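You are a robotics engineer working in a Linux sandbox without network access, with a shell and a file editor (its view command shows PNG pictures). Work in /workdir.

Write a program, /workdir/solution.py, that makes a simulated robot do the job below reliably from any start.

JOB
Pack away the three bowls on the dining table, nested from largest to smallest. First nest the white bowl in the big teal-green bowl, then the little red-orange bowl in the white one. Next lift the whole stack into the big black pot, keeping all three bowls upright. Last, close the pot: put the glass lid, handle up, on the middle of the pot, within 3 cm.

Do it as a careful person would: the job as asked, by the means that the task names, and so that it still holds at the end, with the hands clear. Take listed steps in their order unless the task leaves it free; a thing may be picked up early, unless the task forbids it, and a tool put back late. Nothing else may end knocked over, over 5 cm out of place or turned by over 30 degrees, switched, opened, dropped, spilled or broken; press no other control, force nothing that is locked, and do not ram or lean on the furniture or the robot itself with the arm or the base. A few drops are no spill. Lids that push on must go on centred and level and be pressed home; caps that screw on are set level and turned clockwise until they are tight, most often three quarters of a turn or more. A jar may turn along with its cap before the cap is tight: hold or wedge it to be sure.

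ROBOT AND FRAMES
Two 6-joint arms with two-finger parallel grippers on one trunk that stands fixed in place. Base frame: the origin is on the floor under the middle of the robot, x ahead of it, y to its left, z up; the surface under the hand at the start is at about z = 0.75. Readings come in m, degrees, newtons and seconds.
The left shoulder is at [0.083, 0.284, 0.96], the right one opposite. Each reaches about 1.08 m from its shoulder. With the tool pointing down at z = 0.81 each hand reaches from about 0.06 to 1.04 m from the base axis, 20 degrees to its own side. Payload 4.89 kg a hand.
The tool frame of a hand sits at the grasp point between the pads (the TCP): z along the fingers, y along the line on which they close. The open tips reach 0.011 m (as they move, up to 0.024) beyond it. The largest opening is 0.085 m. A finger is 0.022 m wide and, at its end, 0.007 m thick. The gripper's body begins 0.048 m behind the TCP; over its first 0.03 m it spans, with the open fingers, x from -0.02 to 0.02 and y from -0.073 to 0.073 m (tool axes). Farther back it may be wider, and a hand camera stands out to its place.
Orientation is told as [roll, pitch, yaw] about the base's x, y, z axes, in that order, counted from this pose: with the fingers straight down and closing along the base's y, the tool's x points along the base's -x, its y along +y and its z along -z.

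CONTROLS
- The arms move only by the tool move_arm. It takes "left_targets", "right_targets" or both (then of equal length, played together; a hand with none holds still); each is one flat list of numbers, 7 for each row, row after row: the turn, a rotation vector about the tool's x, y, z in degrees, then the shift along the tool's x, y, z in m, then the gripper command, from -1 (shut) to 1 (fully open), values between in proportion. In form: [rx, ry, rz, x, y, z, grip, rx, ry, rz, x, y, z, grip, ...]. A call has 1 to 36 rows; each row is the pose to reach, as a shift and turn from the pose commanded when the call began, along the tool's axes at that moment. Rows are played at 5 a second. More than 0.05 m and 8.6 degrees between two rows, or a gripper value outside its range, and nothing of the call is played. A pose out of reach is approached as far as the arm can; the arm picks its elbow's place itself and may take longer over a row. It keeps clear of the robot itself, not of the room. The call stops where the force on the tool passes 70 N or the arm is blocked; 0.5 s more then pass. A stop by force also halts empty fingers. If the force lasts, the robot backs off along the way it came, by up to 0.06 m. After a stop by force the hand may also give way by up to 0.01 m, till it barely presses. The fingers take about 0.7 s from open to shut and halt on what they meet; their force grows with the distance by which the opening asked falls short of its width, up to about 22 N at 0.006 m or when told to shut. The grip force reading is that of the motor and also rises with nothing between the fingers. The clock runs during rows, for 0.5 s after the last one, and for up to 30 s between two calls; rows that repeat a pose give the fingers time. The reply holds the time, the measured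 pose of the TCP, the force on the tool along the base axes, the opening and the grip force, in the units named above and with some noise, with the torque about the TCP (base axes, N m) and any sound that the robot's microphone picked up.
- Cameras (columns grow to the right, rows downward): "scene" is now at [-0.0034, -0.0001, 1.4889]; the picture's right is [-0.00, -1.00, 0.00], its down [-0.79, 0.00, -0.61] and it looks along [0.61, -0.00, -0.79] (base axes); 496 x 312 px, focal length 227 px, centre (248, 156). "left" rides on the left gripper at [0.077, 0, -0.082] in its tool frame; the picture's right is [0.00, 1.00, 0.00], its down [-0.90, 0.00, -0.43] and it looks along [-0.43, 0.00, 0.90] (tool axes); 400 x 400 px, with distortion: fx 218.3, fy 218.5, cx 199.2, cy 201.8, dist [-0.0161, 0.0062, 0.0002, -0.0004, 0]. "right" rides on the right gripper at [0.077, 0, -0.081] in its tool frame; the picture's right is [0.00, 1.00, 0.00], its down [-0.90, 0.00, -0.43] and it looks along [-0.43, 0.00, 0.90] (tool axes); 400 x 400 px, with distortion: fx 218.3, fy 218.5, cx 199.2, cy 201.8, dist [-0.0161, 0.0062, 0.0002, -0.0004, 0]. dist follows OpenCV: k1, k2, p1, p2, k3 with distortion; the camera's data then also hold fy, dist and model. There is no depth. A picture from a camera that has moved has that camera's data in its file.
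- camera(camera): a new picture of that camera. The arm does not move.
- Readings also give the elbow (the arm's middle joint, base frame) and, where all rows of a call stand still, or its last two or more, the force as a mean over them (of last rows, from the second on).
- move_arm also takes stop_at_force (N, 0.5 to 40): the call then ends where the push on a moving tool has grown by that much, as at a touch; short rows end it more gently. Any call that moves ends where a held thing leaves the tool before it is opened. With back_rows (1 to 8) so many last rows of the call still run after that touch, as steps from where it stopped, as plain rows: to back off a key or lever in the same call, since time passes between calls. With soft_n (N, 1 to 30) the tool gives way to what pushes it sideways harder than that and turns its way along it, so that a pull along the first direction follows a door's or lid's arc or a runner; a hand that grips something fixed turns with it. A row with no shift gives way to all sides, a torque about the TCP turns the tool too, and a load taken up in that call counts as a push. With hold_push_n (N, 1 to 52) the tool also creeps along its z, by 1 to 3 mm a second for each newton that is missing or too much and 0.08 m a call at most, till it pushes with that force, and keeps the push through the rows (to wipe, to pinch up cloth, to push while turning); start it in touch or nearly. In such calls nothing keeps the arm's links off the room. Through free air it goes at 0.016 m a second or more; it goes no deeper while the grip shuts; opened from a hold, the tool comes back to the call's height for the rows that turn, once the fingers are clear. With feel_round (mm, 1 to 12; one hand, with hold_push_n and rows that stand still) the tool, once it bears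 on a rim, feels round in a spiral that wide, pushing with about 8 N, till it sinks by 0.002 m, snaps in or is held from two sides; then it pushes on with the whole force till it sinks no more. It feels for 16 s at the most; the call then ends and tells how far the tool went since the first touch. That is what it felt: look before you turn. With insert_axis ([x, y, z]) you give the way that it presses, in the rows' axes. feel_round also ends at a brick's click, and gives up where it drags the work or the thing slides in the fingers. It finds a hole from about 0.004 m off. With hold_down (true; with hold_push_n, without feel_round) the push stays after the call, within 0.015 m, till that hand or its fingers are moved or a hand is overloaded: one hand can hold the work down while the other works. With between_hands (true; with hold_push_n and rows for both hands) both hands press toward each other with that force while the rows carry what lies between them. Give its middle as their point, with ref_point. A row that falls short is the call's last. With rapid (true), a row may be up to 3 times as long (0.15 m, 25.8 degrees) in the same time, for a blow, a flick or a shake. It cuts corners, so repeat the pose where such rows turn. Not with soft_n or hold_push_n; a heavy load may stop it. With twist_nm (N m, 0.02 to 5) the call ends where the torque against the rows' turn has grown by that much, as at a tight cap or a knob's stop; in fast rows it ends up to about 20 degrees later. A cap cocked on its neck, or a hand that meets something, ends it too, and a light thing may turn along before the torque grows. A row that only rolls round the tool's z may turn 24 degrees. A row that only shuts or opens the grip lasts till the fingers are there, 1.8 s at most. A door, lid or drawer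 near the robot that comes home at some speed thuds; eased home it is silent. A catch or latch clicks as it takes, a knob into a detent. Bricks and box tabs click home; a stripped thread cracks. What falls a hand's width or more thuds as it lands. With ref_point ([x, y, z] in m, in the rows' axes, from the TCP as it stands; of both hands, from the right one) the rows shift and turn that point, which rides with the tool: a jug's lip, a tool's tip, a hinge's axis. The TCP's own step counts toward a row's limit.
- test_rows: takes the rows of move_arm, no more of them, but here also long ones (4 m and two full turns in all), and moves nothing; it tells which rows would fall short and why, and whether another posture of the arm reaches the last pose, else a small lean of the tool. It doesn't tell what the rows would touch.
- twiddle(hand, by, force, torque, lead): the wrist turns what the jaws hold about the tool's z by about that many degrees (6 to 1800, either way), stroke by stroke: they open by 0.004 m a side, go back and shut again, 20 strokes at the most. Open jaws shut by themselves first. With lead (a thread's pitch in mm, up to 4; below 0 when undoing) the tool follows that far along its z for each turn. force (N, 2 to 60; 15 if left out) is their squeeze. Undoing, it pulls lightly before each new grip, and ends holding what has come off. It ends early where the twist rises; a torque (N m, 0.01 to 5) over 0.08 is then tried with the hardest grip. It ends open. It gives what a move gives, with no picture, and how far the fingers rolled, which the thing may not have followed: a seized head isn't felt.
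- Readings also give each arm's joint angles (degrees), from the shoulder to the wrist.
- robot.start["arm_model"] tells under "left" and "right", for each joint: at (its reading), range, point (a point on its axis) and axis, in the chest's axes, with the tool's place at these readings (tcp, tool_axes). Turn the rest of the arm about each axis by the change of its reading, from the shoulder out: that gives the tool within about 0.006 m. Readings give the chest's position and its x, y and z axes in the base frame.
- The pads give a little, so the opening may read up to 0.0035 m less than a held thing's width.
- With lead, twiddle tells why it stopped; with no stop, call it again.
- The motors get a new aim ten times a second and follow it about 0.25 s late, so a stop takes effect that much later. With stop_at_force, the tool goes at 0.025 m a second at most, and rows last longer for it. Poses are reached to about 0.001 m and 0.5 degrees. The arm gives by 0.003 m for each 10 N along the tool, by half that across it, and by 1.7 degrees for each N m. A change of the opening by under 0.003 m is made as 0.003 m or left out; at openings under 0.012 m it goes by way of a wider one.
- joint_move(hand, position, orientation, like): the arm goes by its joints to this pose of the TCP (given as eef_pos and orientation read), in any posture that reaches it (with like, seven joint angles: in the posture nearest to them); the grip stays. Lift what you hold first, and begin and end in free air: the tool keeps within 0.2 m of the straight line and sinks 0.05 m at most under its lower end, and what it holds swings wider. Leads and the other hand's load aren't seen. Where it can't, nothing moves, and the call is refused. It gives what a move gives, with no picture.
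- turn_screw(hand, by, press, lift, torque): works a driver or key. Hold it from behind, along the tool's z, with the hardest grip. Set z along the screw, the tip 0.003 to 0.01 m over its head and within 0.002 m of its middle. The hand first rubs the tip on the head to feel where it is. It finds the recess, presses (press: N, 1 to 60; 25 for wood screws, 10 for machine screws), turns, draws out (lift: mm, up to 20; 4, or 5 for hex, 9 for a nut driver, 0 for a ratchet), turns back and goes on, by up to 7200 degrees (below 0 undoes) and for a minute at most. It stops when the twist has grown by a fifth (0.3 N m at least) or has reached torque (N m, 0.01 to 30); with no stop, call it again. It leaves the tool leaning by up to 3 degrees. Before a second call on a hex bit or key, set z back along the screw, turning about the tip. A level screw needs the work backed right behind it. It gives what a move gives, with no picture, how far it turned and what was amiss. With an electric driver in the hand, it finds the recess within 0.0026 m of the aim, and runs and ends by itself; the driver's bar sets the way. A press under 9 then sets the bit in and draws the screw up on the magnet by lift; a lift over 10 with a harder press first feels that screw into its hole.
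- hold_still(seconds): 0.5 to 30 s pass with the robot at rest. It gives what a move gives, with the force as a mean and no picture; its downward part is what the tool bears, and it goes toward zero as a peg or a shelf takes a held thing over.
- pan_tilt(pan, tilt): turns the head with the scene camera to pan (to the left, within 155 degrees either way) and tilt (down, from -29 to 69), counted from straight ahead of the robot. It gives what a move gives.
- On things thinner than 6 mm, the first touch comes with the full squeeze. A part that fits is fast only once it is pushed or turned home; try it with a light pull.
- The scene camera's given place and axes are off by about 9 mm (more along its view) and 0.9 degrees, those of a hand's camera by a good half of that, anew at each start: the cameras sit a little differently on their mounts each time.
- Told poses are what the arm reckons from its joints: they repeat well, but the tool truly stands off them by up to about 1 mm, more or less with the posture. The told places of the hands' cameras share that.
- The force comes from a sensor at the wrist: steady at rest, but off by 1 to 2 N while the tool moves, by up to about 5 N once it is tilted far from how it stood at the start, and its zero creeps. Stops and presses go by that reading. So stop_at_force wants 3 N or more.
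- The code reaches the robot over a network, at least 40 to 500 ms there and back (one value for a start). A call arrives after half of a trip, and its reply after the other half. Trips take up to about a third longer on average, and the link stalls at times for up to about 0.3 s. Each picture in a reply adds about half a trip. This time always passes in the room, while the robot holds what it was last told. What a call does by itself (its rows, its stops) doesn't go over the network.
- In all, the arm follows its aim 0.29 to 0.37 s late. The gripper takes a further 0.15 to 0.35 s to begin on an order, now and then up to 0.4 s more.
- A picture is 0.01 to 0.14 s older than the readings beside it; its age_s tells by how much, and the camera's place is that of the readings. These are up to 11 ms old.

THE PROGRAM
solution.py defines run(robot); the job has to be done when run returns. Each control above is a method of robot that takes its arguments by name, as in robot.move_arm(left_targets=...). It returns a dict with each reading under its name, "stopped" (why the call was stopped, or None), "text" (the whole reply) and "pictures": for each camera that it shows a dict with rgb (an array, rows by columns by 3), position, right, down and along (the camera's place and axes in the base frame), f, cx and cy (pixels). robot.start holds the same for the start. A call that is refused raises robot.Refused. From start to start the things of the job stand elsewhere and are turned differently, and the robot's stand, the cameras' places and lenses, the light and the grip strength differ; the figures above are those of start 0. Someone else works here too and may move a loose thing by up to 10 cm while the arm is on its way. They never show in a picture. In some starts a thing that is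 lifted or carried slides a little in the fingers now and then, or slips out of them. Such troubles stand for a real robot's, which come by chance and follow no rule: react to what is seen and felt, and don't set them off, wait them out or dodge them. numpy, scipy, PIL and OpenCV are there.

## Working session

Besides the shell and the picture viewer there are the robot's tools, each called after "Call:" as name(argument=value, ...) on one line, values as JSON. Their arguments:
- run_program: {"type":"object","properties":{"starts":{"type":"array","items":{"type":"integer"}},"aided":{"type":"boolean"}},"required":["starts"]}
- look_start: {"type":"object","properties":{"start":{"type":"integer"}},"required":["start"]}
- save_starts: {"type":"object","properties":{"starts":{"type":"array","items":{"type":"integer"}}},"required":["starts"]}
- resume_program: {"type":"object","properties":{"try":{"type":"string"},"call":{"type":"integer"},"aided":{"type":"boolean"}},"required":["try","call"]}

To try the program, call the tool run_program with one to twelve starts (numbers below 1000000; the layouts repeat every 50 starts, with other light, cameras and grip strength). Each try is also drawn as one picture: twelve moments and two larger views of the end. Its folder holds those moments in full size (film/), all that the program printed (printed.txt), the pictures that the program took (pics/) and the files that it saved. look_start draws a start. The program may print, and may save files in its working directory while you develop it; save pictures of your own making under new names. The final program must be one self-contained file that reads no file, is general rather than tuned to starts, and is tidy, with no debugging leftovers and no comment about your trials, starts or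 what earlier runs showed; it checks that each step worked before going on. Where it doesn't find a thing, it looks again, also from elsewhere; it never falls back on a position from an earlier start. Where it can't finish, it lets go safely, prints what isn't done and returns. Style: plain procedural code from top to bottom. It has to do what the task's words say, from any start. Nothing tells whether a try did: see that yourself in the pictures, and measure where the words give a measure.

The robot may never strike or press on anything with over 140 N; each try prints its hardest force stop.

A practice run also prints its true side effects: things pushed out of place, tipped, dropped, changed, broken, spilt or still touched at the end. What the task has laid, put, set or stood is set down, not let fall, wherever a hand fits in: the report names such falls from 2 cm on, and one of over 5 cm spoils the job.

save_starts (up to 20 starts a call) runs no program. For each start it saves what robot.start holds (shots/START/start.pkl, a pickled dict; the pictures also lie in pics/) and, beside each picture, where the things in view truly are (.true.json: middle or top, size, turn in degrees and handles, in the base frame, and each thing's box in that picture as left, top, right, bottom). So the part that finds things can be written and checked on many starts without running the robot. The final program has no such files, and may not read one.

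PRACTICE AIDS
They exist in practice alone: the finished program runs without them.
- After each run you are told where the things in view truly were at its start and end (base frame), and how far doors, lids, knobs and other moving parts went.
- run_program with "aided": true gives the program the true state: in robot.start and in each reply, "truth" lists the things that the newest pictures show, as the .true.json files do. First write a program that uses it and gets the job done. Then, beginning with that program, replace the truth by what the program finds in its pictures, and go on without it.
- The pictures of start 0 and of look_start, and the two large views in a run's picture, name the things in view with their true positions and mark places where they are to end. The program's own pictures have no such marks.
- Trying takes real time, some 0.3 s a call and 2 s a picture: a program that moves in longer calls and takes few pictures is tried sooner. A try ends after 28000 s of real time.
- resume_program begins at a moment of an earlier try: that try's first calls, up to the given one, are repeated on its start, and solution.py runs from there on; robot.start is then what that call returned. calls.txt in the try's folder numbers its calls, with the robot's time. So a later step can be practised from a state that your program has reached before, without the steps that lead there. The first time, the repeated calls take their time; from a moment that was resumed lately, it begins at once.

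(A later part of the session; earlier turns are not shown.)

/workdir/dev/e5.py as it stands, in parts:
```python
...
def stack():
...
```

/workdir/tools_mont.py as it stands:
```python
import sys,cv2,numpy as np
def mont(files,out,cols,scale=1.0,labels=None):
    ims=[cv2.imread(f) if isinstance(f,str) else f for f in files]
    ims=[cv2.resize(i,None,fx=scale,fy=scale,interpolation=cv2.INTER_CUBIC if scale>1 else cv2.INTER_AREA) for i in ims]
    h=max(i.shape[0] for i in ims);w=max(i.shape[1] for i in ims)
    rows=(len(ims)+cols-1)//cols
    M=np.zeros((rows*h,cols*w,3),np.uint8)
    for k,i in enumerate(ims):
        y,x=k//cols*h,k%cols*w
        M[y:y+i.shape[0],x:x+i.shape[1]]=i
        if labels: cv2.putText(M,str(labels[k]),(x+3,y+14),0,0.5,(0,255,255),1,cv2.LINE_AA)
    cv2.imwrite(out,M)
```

View /workdir/runs/006_start14/film.png

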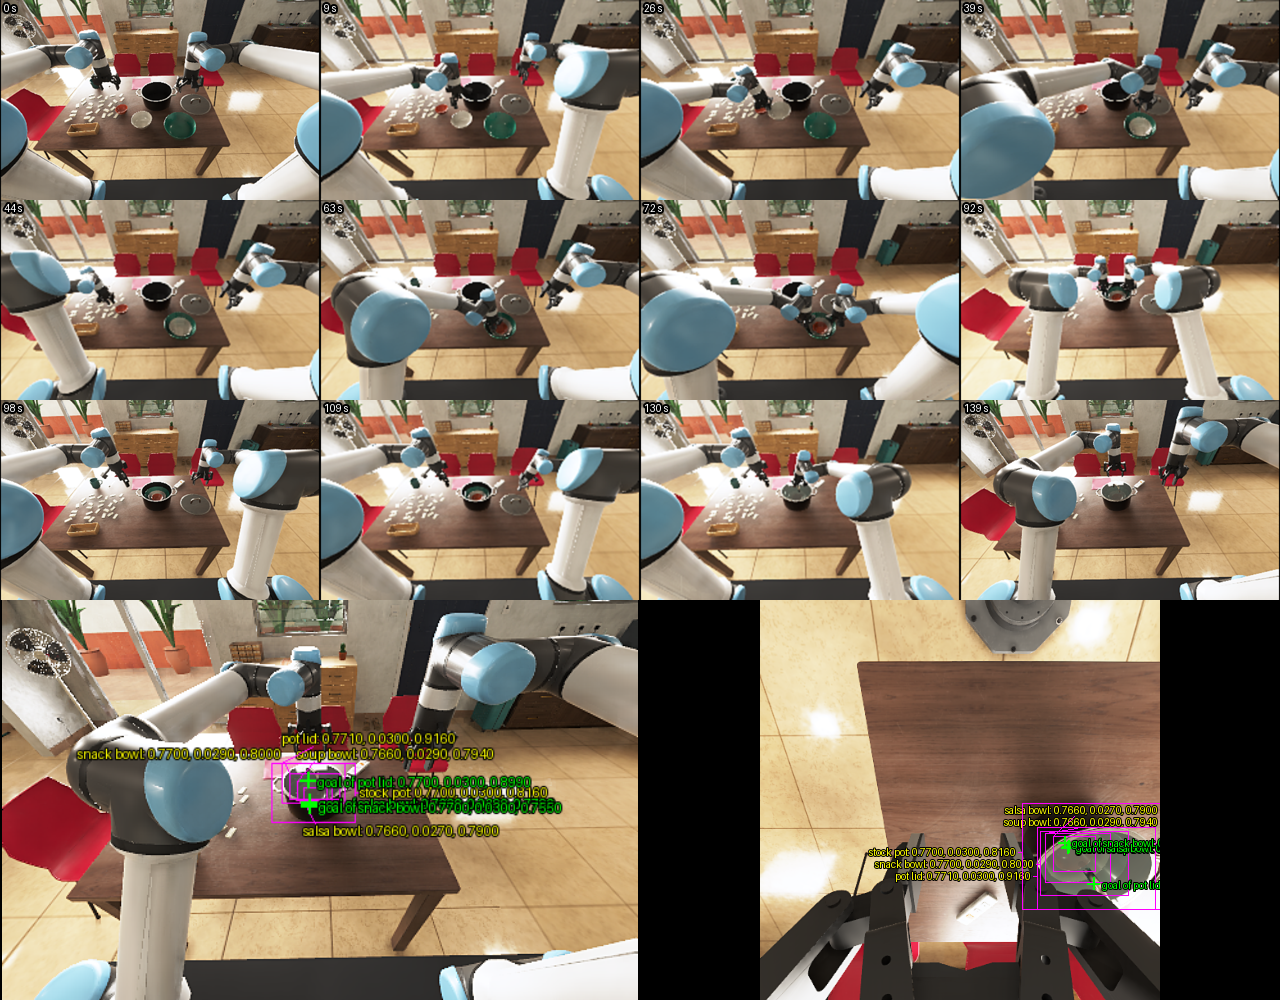

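```bash
cd /workdir; cat > dev/data.py <<'E'
import pickle,cv2,numpy as np,glob,json,sys
sys.path.insert(0,'/workdir')
from tools_mont import mont
def load(run):
    L=pickle.load(open(f'/workdir/runs/{run}/log.pkl','rb'))
    for e in L:
        if 'pic' in e: e['pic']['rgb']=cv2.imdecode(e['pic']['rgb'],1)
    return L
E
python3 -c "
import sys; sys.path.insert(0,'dev')
from data import *
L=[e for e in load('006_start10') if e['cam']!='scene']
print(len(L))
sel=[e for e in L if (e['tag'],e['cam']) in [('cal0','left'),('cal0','right'),('cal1','right'),('watch','right'),('white_pre','left'),('white_down','left'),('white_over','left'),('white_over','right'),('white_near','right'),('red_pre','left'),('red_over','right'),('red_check','left'),('teal_pre','right'),('teal_up','left'),('teal_out','left'),('lid_view','left'),('lid_pre','right'),('lid_down','right'),('lid_lift','right'),('lid_over','left'),('lid_over','right'),('lid_out','left'),('lid_out','right'),('lid_check','left'),('lid_view','right')]]
mont([e['pic']['rgb'][...,::-1] for e in sel],'v/a.png',5,0.8,[e['tag']+' '+e['cam'] for e in sel])
"
```

```text
58
```

View /workdir/v/a.png

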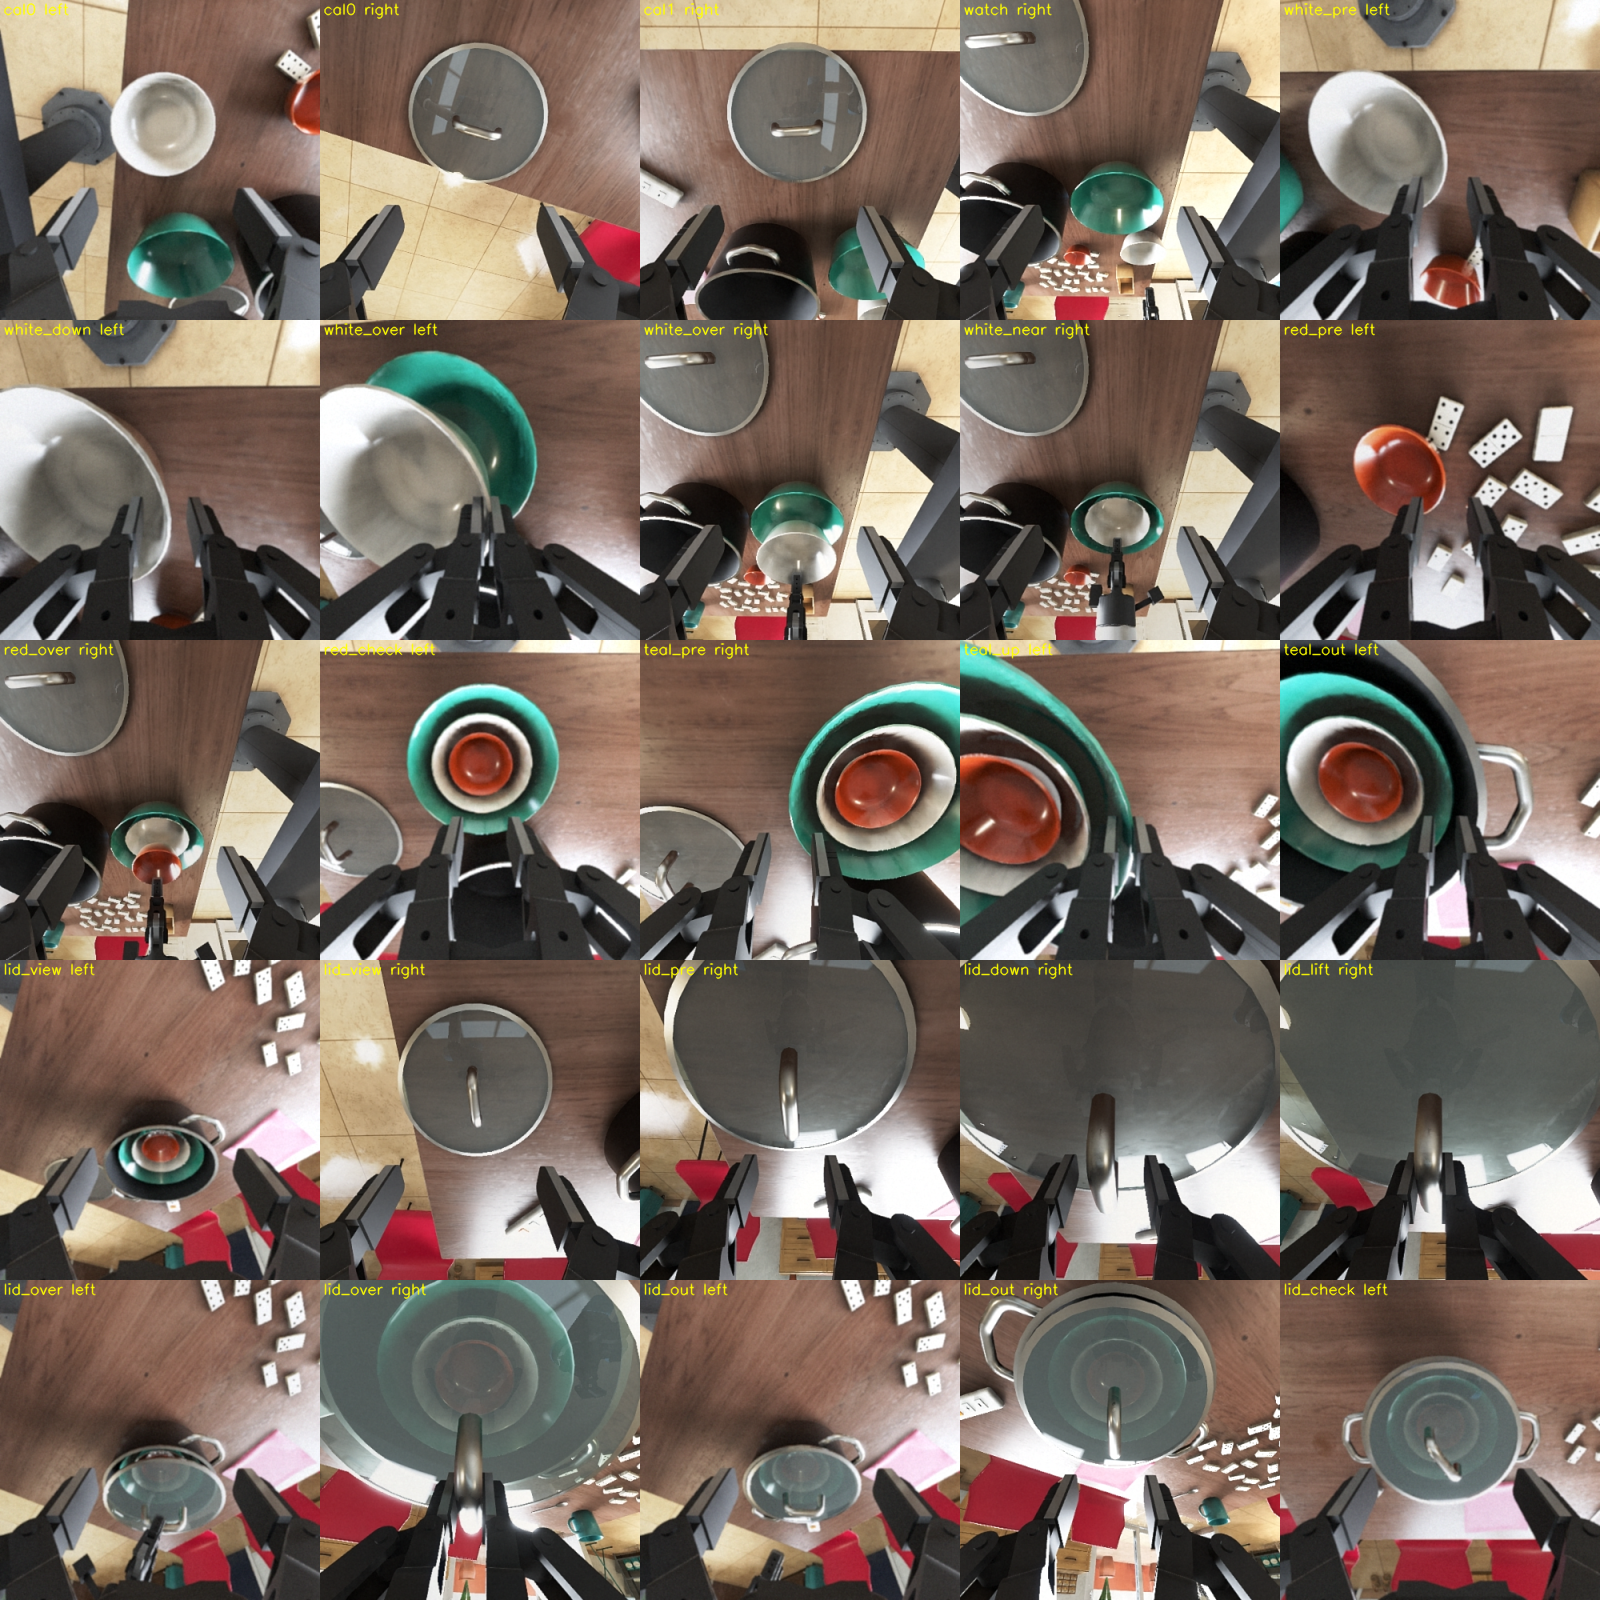

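```bash
cd /workdir; python3 -c "
import sys; sys.path.insert(0,'dev')
from data import *
L=load('006_start1')
g=lambda t,c,k=-1:[e for e in L if e['tag']==t and e['cam']==c][k]['pic']['rgb'][...,::-1]
a=[cv2.resize(g('lid_over','left')[170:340,110:300],None,fx=4,fy=4,interpolation=cv2.INTER_CUBIC),cv2.resize(g('lid_out','left')[170:340,110:300],None,fx=4,fy=4,interpolation=cv2.INTER_CUBIC),
cv2.resize(g('lid_out','right')[0:250,50:335],None,fx=2.66,fy=2.66,interpolation=cv2.INTER_CUBIC),cv2.resize(g('lid_down','right',0)[0:340,10:390],None,fx=2,fy=2,interpolation=cv2.INTER_CUBIC)]
mont([x[::-1,::-1] for x in a],'v/a.png',2,0.9)
"
```

```text
(no output)
```

View /workdir/v/a.png

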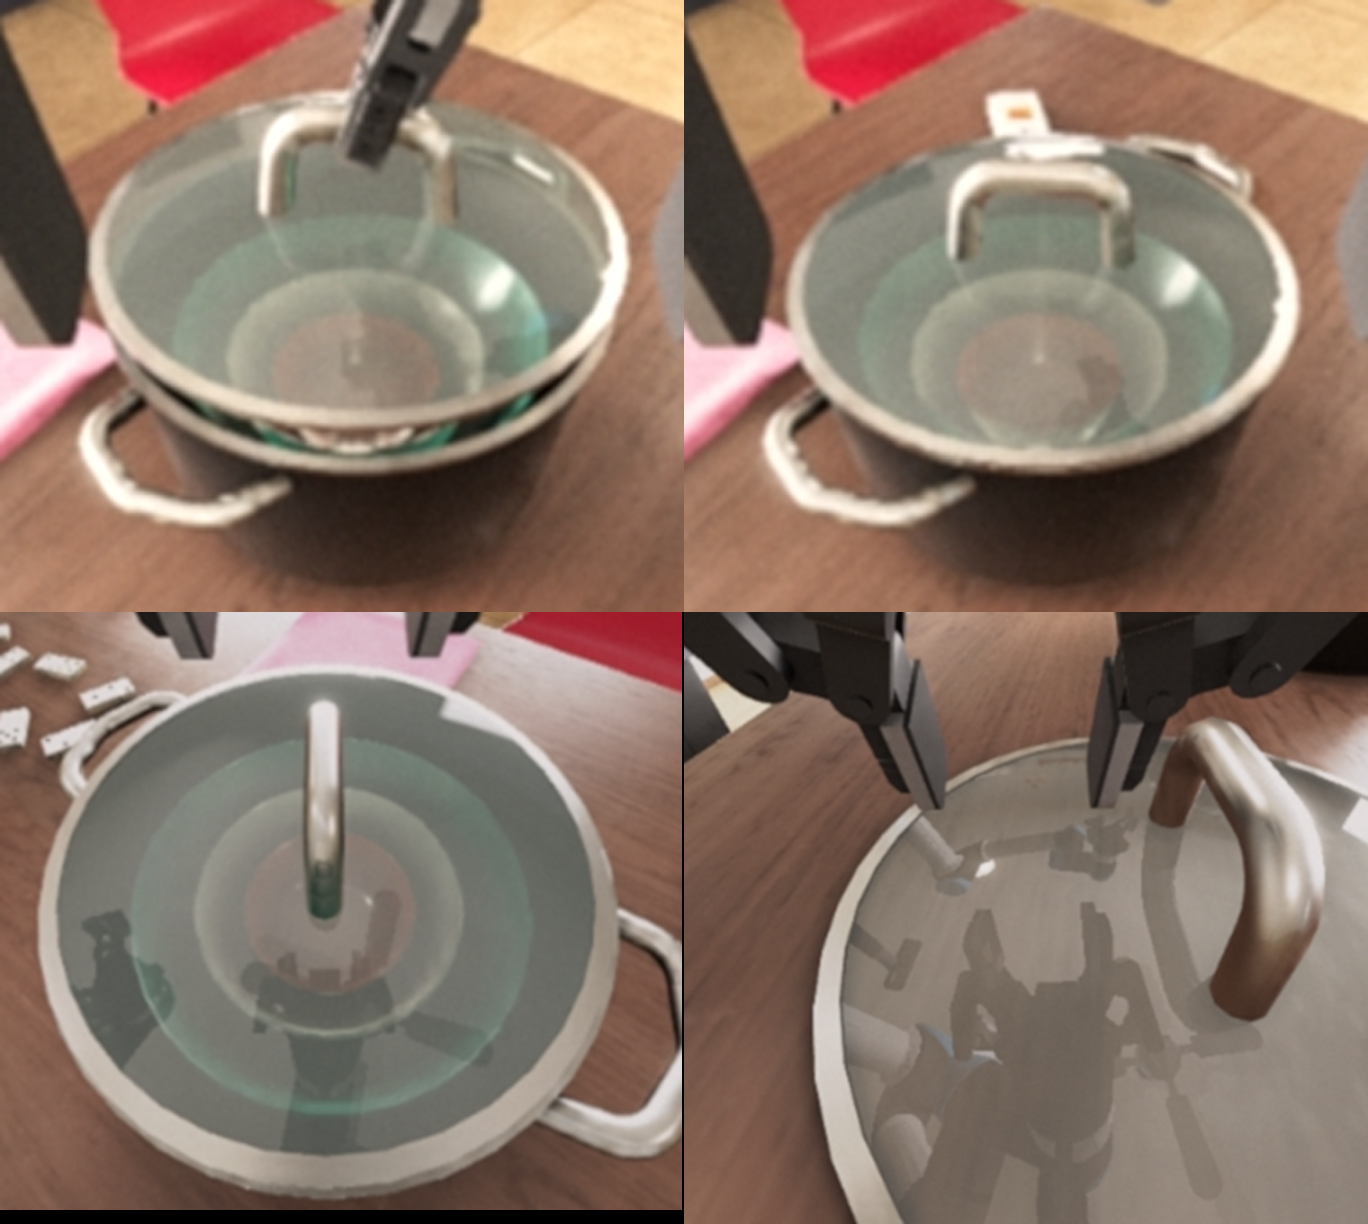

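```bash
cd /workdir; cat > dev/see.py <<'E'
import cv2
import numpy as np
from scipy.ndimage import map_coordinates
from scipy.optimize import least_squares
from scipy.signal import fftconvolve
from scipy.spatial.transform import Rotation

TABLE = 0.75
UP = np.array([0.0, 0.0, 1.0])

# Every rim is a ring of round section: radius of its middle line, height of that
# line over the thing's foot, and half its thickness.
RIMS = {
    "teal": (0.103, 0.089, 0.002),
    "white": (0.073, 0.063, 0.002),
    "red": (0.048, 0.042, 0.002),
    "pot": (0.122, 0.129, 0.003),
    "lid": (0.124, 0.004, 0.004),
}
BOWLS = ("teal", "white", "red")
WALL_SLOPE = 14.0

mount = {"left": np.zeros(6), "right": np.zeros(6), "scene": np.zeros(6)}


def turn(vector):
    return Rotation.from_rotvec(vector).as_matrix()


def project(view, points, correction=None):
    """Pixels and depths of base-frame points."""
    fix = mount[view["name"]] if correction is None else correction
    local = ((points - view["position"]) @ view["axes"] - fix[:3]) @ turn(fix[3:])
    depth = local[..., 2]
    flat = np.clip(local[..., :2] / np.maximum(depth, 1e-3)[..., None], -3, 3)
    x, y = flat[..., 0], flat[..., 1]
    k1, k2, p1, p2, k3 = view["dist"]
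    r2 = x * x + y * y
    gain = 1 + r2 * (k1 + r2 * (k2 + r2 * k3))
    u = x * gain + 2 * p1 * x * y + p2 * (r2 + 2 * x * x)
    v = y * gain + 2 * p2 * x * y + p1 * (r2 + 2 * y * y)
    return np.stack([u, v], -1) * view["focal"] + view["centre"], depth


def finger_blocks(opening):
    """Corner points, in the tool frame, of convex blocks that cover the gripper."""
    tip, half = 0.024 - 0.013 * (opening / 0.085) ** 2.5, opening / 2
    blocks = [[(x, y, z) for x in (-0.02, 0.02) for y in (-0.04, 0.04) for z in (-0.07, -0.048)]]
    for side in (-1, 1):
        blocks.append([(x, side * y, z) for x in (-0.012, 0.012)
                       for y in (half, half + 0.013) for z in (tip - 0.045, tip)])
        blocks.append([(x, side * y, z) for x in (-0.02, 0.02)
                       for y, z in ((half, tip - 0.044), (half + 0.03, tip - 0.044), (0.005, -0.07), (0.075, -0.07))])
    return [np.array(block) for block in blocks]


def make_view(name, picture, hand=None):
    """A picture with its camera model and a mask of what the own fingers leave clear."""
    view = {
        "name": name,
        "rgb": cv2.GaussianBlur(picture["rgb"].astype(np.float32), (0, 0), 0.7),
        "position": np.array(picture["position"], float),
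        "axes": np.array([picture["right"], picture["down"], picture["along"]], float).T,
        "focal": np.array([picture["f"], picture.get("fy", picture["f"])], float),
        "centre": np.array([picture["cx"], picture["cy"]], float),
        "dist": picture.get("dist", np.zeros(5)),
    }
    hidden = np.ones(view["rgb"].shape[:2], np.uint8)
    hidden[1:-1, 1:-1] = 0
    if hand is not None:
        position, axes, opening = hand
        for block in finger_blocks(opening):
            pixels = project(view, position + block @ axes.T)[0]
            cv2.fillConvexPoly(hidden, cv2.convexHull(pixels.astype(np.int32)), 1)
    view["clear"] = 1.0 - cv2.dilate(hidden, np.ones((7, 7), np.uint8)).astype(np.float32)
    view["light"] = cv2.GaussianBlur(view["rgb"].mean(2), (0, 0), 8) + 30
    return view


def sample(image, pixels):
    return map_coordinates(image, [pixels[..., 1], pixels[..., 0]], order=1, mode="constant")


def shade(view, name):
    """An image that is high on this thing's rim and low beside it."""
    r, g, b = np.moveaxis(view["rgb"], 2, 0)
    value = {"teal": g - r, "red": r - g}.get(name, np.minimum(np.minimum(r, g), b))
    return value / view["light"]


def tint(view, name):
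    """An image that is 1 where the colour suits the inside of this thing."""
    r, g, b = np.moveaxis(view["rgb"], 2, 0) + 5
    top = view["rgb"].max(2)
    grey = top - view["rgb"].min(2) < 0.3 * top + 5
    return {
        "teal": (g > 1.2 * r) & (g > 0.95 * b),
        "red": (r > 1.7 * g) & (g > 0.95 * b),
        "white": grey & (top > 70),
        "pot": top < 70,
        "lid": grey & (top > 45),
    }[name].astype(np.float32)


def rim_sides(name):
    """The edges of a rim that show well: 1 is the outer one, -1 the inner one."""
    return (1,) if name in BOWLS else (1, -1)


def search(views, name, pose, span):
    """Best place for the rim in the plane of this pose, within span of it, and its score."""
    radius, _, tube = RIMS[name]
    cell = max(0.002, span / 150)
    tilt = turn([pose[3], pose[4], 0])
    reach, ring = int(span / cell), int((radius + 0.012) / cell)
    steps = np.arange(-reach - ring, reach + ring + 1) * cell
    plane = pose[:3] + steps[:, None, None] * tilt[:, 0] + steps[None, :, None] * tilt[:, 1]
    kx, ky = np.mgrid[-ring:ring + 1, -ring:ring + 1] * cell
    kr = np.hypot(kx, ky) + 1e-9
    inside = ((kr > 0.6 * radius) & (kr < 0.95 * radius)).astype(float)
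    edges, colour, seen = 0, 0, 1e-3
    for view in views:
        pixels, depth = project(view, plane)
        clear = sample(view["clear"], pixels) * (depth > 0.02)
        dv, du = np.gradient(shade(view, name))
        du, dv = sample(du, pixels), sample(dv, pixels)
        along = [np.gradient(pixels, axis=axis) for axis in (0, 1)]
        gx, gy = [du * step[..., 0] + dv * step[..., 1] for step in along]
        strength = np.hypot(du, dv)
        weight = clear * strength / (strength + 0.02) / (np.hypot(gx, gy) + 1e-9)
        blur = max(cell, np.linalg.norm(view["position"] - pose[:3]) / view["focal"][0])
        for side in rim_sides(name):
            band = np.exp(-0.5 * ((kr - radius - side * max(tube, blur * (name not in BOWLS))) / cell) ** 2)
            band *= side / band.sum() / len(rim_sides(name))
            edges = edges + (fftconvolve(gx * weight, band * kx / kr, "valid")
                             + fftconvolve(gy * weight, band * ky / kr, "valid"))
        colour = colour + fftconvolve(sample(tint(view, name), pixels) * clear, inside, "valid")
        seen = seen + fftconvolve(clear, inside, "valid")
    score = edges * (0.2 + 0.8 * np.clip(colour / seen, 0, 1))
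    i, j = np.unravel_index(score.argmax(), score.shape)
    return np.r_[plane[i + ring, j + ring], pose[3:]], score[i, j]


def ring_points(name, pose, angles):
    """Points on the rim's middle line, and the outward direction at each."""
    outward = np.c_[np.cos(angles), np.sin(angles), 0 * angles] @ turn([pose[3], pose[4], 0]).T
    return pose[:3] + RIMS[name][0] * outward, outward


def find_edges(view, name, pose, window):
    """Where the rim's edges lie in the picture, within window pixels of this pose's outline."""
    angles = np.linspace(0, 2 * np.pi, 120, endpoint=False)
    points, outward = ring_points(name, pose, angles)
    pixels, depth = project(view, points)
    tangent = project(view, ring_points(name, pose, angles + 0.01)[0])[0] - pixels
    tangent /= np.linalg.norm(tangent, axis=1, keepdims=True) + 1e-9
    normal = tangent[:, ::-1] * [1, -1]
    normal *= np.sign(np.sum(normal * (project(view, points + 0.002 * outward)[0] - pixels), 1))[:, None]
    usable = depth > 0.02
    if name in BOWLS:
        # Where the outer wall shows, the bowl's outline isn't its rim.
        wall = outward - np.tan(np.radians(WALL_SLOPE)) * turn([pose[3], pose[4], 0])[:, 2]
        usable &= np.sum(wall * (view["position"] - points), 1) < 0.02 * depth
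    offsets = np.arange(-window - 1, window + 1.25, 0.5)
    image, found, expected = shade(view, name), [], 0
    for side in rim_sides(name):
        base = pixels + normal * (side * RIMS[name][2] * view["focal"][0] / np.maximum(depth, 0.02))[:, None]
        line = base[:, None] + offsets[None, :, None] * normal[:, None]
        profile = sum(sample(image, line + shift * tangent[:, None]) for shift in (-1, 0, 1)) / 3
        slope = side * (profile[:, :-2] - profile[:, 2:]) * (sample(view["clear"], line[:, 1:-1]) > 0.5)
        best = np.clip((slope * (1 - 0.4 * (offsets[1:-1] / window) ** 2)).argmax(1), 1, slope.shape[1] - 2)
        a, b, c = (slope[np.arange(len(best)), best + k] for k in (-1, 0, 1))
        offset = offsets[best + 1] + 0.25 * (a - c) / np.minimum(a - 2 * b + c, -1e-9)
        shown = usable & (sample(view["clear"], base) > 0.5)
        good = shown & (b > 0.015) & (b >= a) & (b >= c)
        expected += shown.sum()
        found.append(np.c_[angles, base + offset[:, None] * normal, normal, np.full(len(angles), side)][good])
    return np.vstack(found), expected


def misfit(view, name, pose, edges, correction=None):
    """Distances in pixels from the found edges to the outline of the rim at this pose."""
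    pixels, depth = project(view, ring_points(name, pose, edges[:, 0])[0], correction)
    thickness = edges[:, 5] * RIMS[name][2] * view["focal"][0] / np.maximum(depth, 0.02)
    return np.sum((edges[:, 1:3] - pixels) * edges[:, 3:5], 1) - thickness


def refine(views, name, pose, slack):
    """Fits the pose (x, y, z, two tilts) to the rim's edges.

    slack tells how far height and tilt may be off. Returns the pose, the share of
    the outline in view that fits, and how many whole rims that amounts to.
    """
    start, spread = pose.copy(), np.array([0.05, 0.05, slack[0], slack[1], slack[1]])
    for window in (7, 4, 2.5):
        found = [find_edges(view, name, pose, window) for view in views]

        def errors(trial):
            return np.concatenate([misfit(view, name, trial, edges) for view, (edges, _) in zip(views, found)])

        def cost(trial):
            error, scale = errors(trial), window / 4
            return np.r_[np.sign(error) * scale * np.sqrt(np.log1p((error / scale) ** 2)), 2 * (trial - start) / spread]

        pose = least_squares(cost, pose, x_scale=[0.002, 0.002, 0.002, 0.02, 0.02], max_nfev=12).x
    fitting = np.sum(np.abs(errors(pose)) < 1.2)
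    return pose, fitting / max(1, sum(count for _, count in found)), fitting / 120 / len(rim_sides(name))
E
cat > dev/t1.py <<'E'
import sys; sys.path.insert(0,'/workdir/dev')
from data import *
from see import *
import time,os
np.set_printoptions(precision=1,suppress=True,linewidth=200)
NAMES={'white':'soup bowl','teal':'snack bowl','red':'salsa bowl','pot':'stock pot','lid':'pot lid'}
for i in range(20):
    d=pickle.load(open(f'/workdir/shots/{i}/start.pkl','rb'))
    T={t['name']:t for t in json.load(open(f'/workdir/shots/{i}/pics/000_scene.true.json'))['things'] if 'centre' in t}
    v=make_view('scene',d['pictures']['scene']); s=f'{i:2d}'; t0=time.process_time()
    for n in RIMS:
        p,sc=search([v],n,np.array([0.6,0,TABLE+RIMS[n][1],0,0]),0.6)
        q,share,amt=refine([v],n,p,(0.005,0.02))
        e=(q[:2]-T[NAMES[n]]['centre'][:2])*1000
        s+=f" | {n[0]} {e[0]:4.0f} {e[1]:4.0f} s{sc:.2f} f{share:.2f} a{amt:.2f}"
    print(s,f'{time.process_time()-t0:.1f}')
E
python3 dev/t1.py
```

```text
 0 | t  -10   10 s0.83 f0.81 a0.60 | w   -9    7 s0.59 f0.96 a0.65 | r  -16    4 s0.62 f0.89 a0.54 | p  -22    8 s0.36 f0.90 a0.90 | l  -15   13 s0.44 f0.97 a0.97 0.4
 1 | t   13    8 s0.86 f0.89 a0.61 | w   17   21 s0.59 f0.94 a0.60 | r   21   17 s0.72 f0.99 a0.59 | p   18   12 s0.20 f0.59 a0.59 | l    4    6 s0.52 f0.97 a0.97 0.4
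 2 | t   -2   12 s0.86 f0.81 a0.60 | w    0   12 s0.75 f0.99 a0.67 | r   -4    9 s0.69 f0.93 a0.57 | p  -12   11 s0.29 f0.88 a0.88 | l   -6   18 s0.46 f0.91 a0.91 0.4
 3 | t    0   -6 s0.77 f0.71 a0.51 | w  599 -241 s0.55 f0.63 a0.37 | r    1   -1 s0.73 f0.95 a0.57 | p    0   -1 s0.16 f0.60 a0.60 | l   -2   -7 s0.26 f0.80 a0.80 0.4
 4 | t  -21    0 s0.86 f0.79 a0.61 | w  -17   -3 s0.72 f1.00 a0.68 | r  -27   -7 s0.61 f0.79 a0.49 | p  -31   -3 s0.40 f0.91 a0.91 | l  -26    4 s0.43 f0.91 a0.91 0.4
 5 | t  -11   12 s0.85 f0.87 a0.63 | w  -15   12 s0.77 f0.95 a0.62 | r  -22   16 s0.55 f0.82 a0.50 | p  -16   18 s0.28 f0.62 a0.62 | l   -8   21 s0.54 f0.92 a0.92 0.4
 6 | t    4   -3 s0.83 f0.92 a0.72 | w    1   -7 s0.69 f0.90 a0.61 | r   -5   -8 s0.57 f0.89 a0.55 | p   -2   -1 s0.33 f0.72 a0.72 | l    6   -1 s0.55 f0.97 a0.97 0.4
 7 | t    9    4 s0.85 f0.81 a0.57 | w   10    1 s0.63 f0.98 a0.68 | r    4   -3 s0.70 f0.85 a0.53 | p   -2    2 s0.35 f0.95 a0.95 | l    5    7 s0.40 f0.88 a0.88 0.4
 8 | t   -4   21 s0.84 f0.85 a0.62 | w   -5   20 s0.67 f0.99 a0.68 | r   -9   21 s0.72 f0.92 a0.57 | p  -12   23 s0.32 f0.82 a0.82 | l   -4   26 s0.52 f0.98 a0.98 0.4
 9 | t   -4   -2 s0.86 f0.84 a0.61 | w   -5   -2 s0.65 f0.99 a0.70 | r  -12   -3 s0.70 f0.95 a0.58 | p  -12    2 s0.28 f0.90 a0.90 | l   -3    0 s0.57 f0.97 a0.97 0.4
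10 | t   15   -8 s0.77 f0.82 a0.56 | w  638 -229 s0.59 f0.55 a0.32 | r   18   -1 s0.63 f0.92 a0.55 | p   15  -11 s0.13 f0.48 a0.48 | l    4  -14 s0.33 f0.93 a0.93 0.4
11 | t   -9    3 s0.82 f0.92 a0.68 | w  -11    4 s0.58 f0.94 a0.62 | r  -13    5 s0.68 f0.81 a0.50 | p  -18    5 s0.17 f0.80 a0.80 | l  -12    6 s0.49 f0.97 a0.97 0.4
12 | t  -28   18 s0.78 f0.57 a0.42 | w  -23    8 s0.65 f0.95 a0.64 | r  -35    6 s0.68 f0.85 a0.52 | p  -38   14 s0.57 f0.92 a0.92 | l  -25   26 s0.17 f0.98 a0.98 0.4
13 | t   12   -1 s0.83 f0.85 a0.59 | w   15    2 s0.59 f0.97 a0.65 | r   18    0 s0.73 f0.97 a0.59 | p    8   -2 s0.18 f0.76 a0.76 | l    6    0 s0.42 f0.93 a0.93 0.4
14 | t   18  -20 s0.84 f0.89 a0.62 | w   19  -18 s0.68 f0.99 a0.65 | r   14  -25 s0.66 f0.95 a0.57 | p   15  -20 s0.28 f0.73 a0.73 | l   19  -26 s0.45 f0.98 a0.98 0.4
15 | t   18   -6 s0.84 f0.91 a0.65 | w   24    2 s0.61 f0.90 a0.59 | r   25   -2 s0.71 f0.90 a0.55 | p   19   -8 s0.20 f0.59 a0.59 | l   12   -7 s0.49 f0.94 a0.94 0.4
16 | t   -8   -2 s0.83 f0.84 a0.63 | w   -6   -0 s0.55 f0.91 a0.62 | r   -4   -1 s0.70 f0.95 a0.58 | p  -11   -3 s0.16 f0.76 a0.76 | l  -12   -1 s0.50 f0.97 a0.97 0.4
17 | t   -5   -1 s0.80 f0.80 a0.62 | w    4    6 s0.50 f0.86 a0.57 | r    3    2 s0.74 f0.87 a0.54 | p   -6   -4 s0.16 f0.72 a0.72 | l  -12   -0 s0.47 f0.97 a0.97 0.4
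18 | t   17    2 s0.77 f0.73 a0.51 | w  619 -279 s0.46 f0.41 a0.24 | r   20    7 s0.76 f0.95 a0.57 | p   16   -6 s0.15 f0.57 a0.57 | l    2   -4 s0.24 f0.89 a0.89 0.4
19 | t   23  -10 s0.86 f0.89 a0.62 | w   29   -6 s0.71 f0.99 a0.64 | r   30  -12 s0.65 f0.89 a0.53 | p   22  -16 s0.22 f0.62 a0.62 | l   12  -11 s0.51 f0.97 a0.97 0.4
```

```bash
cd /workdir; cat > dev/t2.py <<'E'
import sys; sys.path.insert(0,'/workdir/dev')
from data import *
from see import *
ims=[]
for i in (3,10,18):
    d=pickle.load(open(f'/workdir/shots/{i}/start.pkl','rb'))
    v=make_view('scene',d['pictures']['scene'])
    p,sc=search([v],'white',np.array([0.45,0.25,0.813,0,0]),0.2); print(p,sc)
    ims+=[d['pictures']['scene']['rgb'][...,::-1].copy(),cv2.cvtColor((tint(v,'white')*255).astype(np.uint8),cv2.COLOR_GRAY2BGR),cv2.cvtColor(np.clip(shade(v,'white')*150,0,255).astype(np.uint8),cv2.COLOR_GRAY2BGR)]
mont(ims,'v/a.png',3,1)
E
python3 dev/t2.py
```

```text
[0.45  0.214 0.813 0.    0.   ] 0.5690818672305084
[0.444 0.29  0.813 0.    0.   ] 0.5256889545685648
[0.422 0.338 0.813 0.    0.   ] 0.6627724416353894
```

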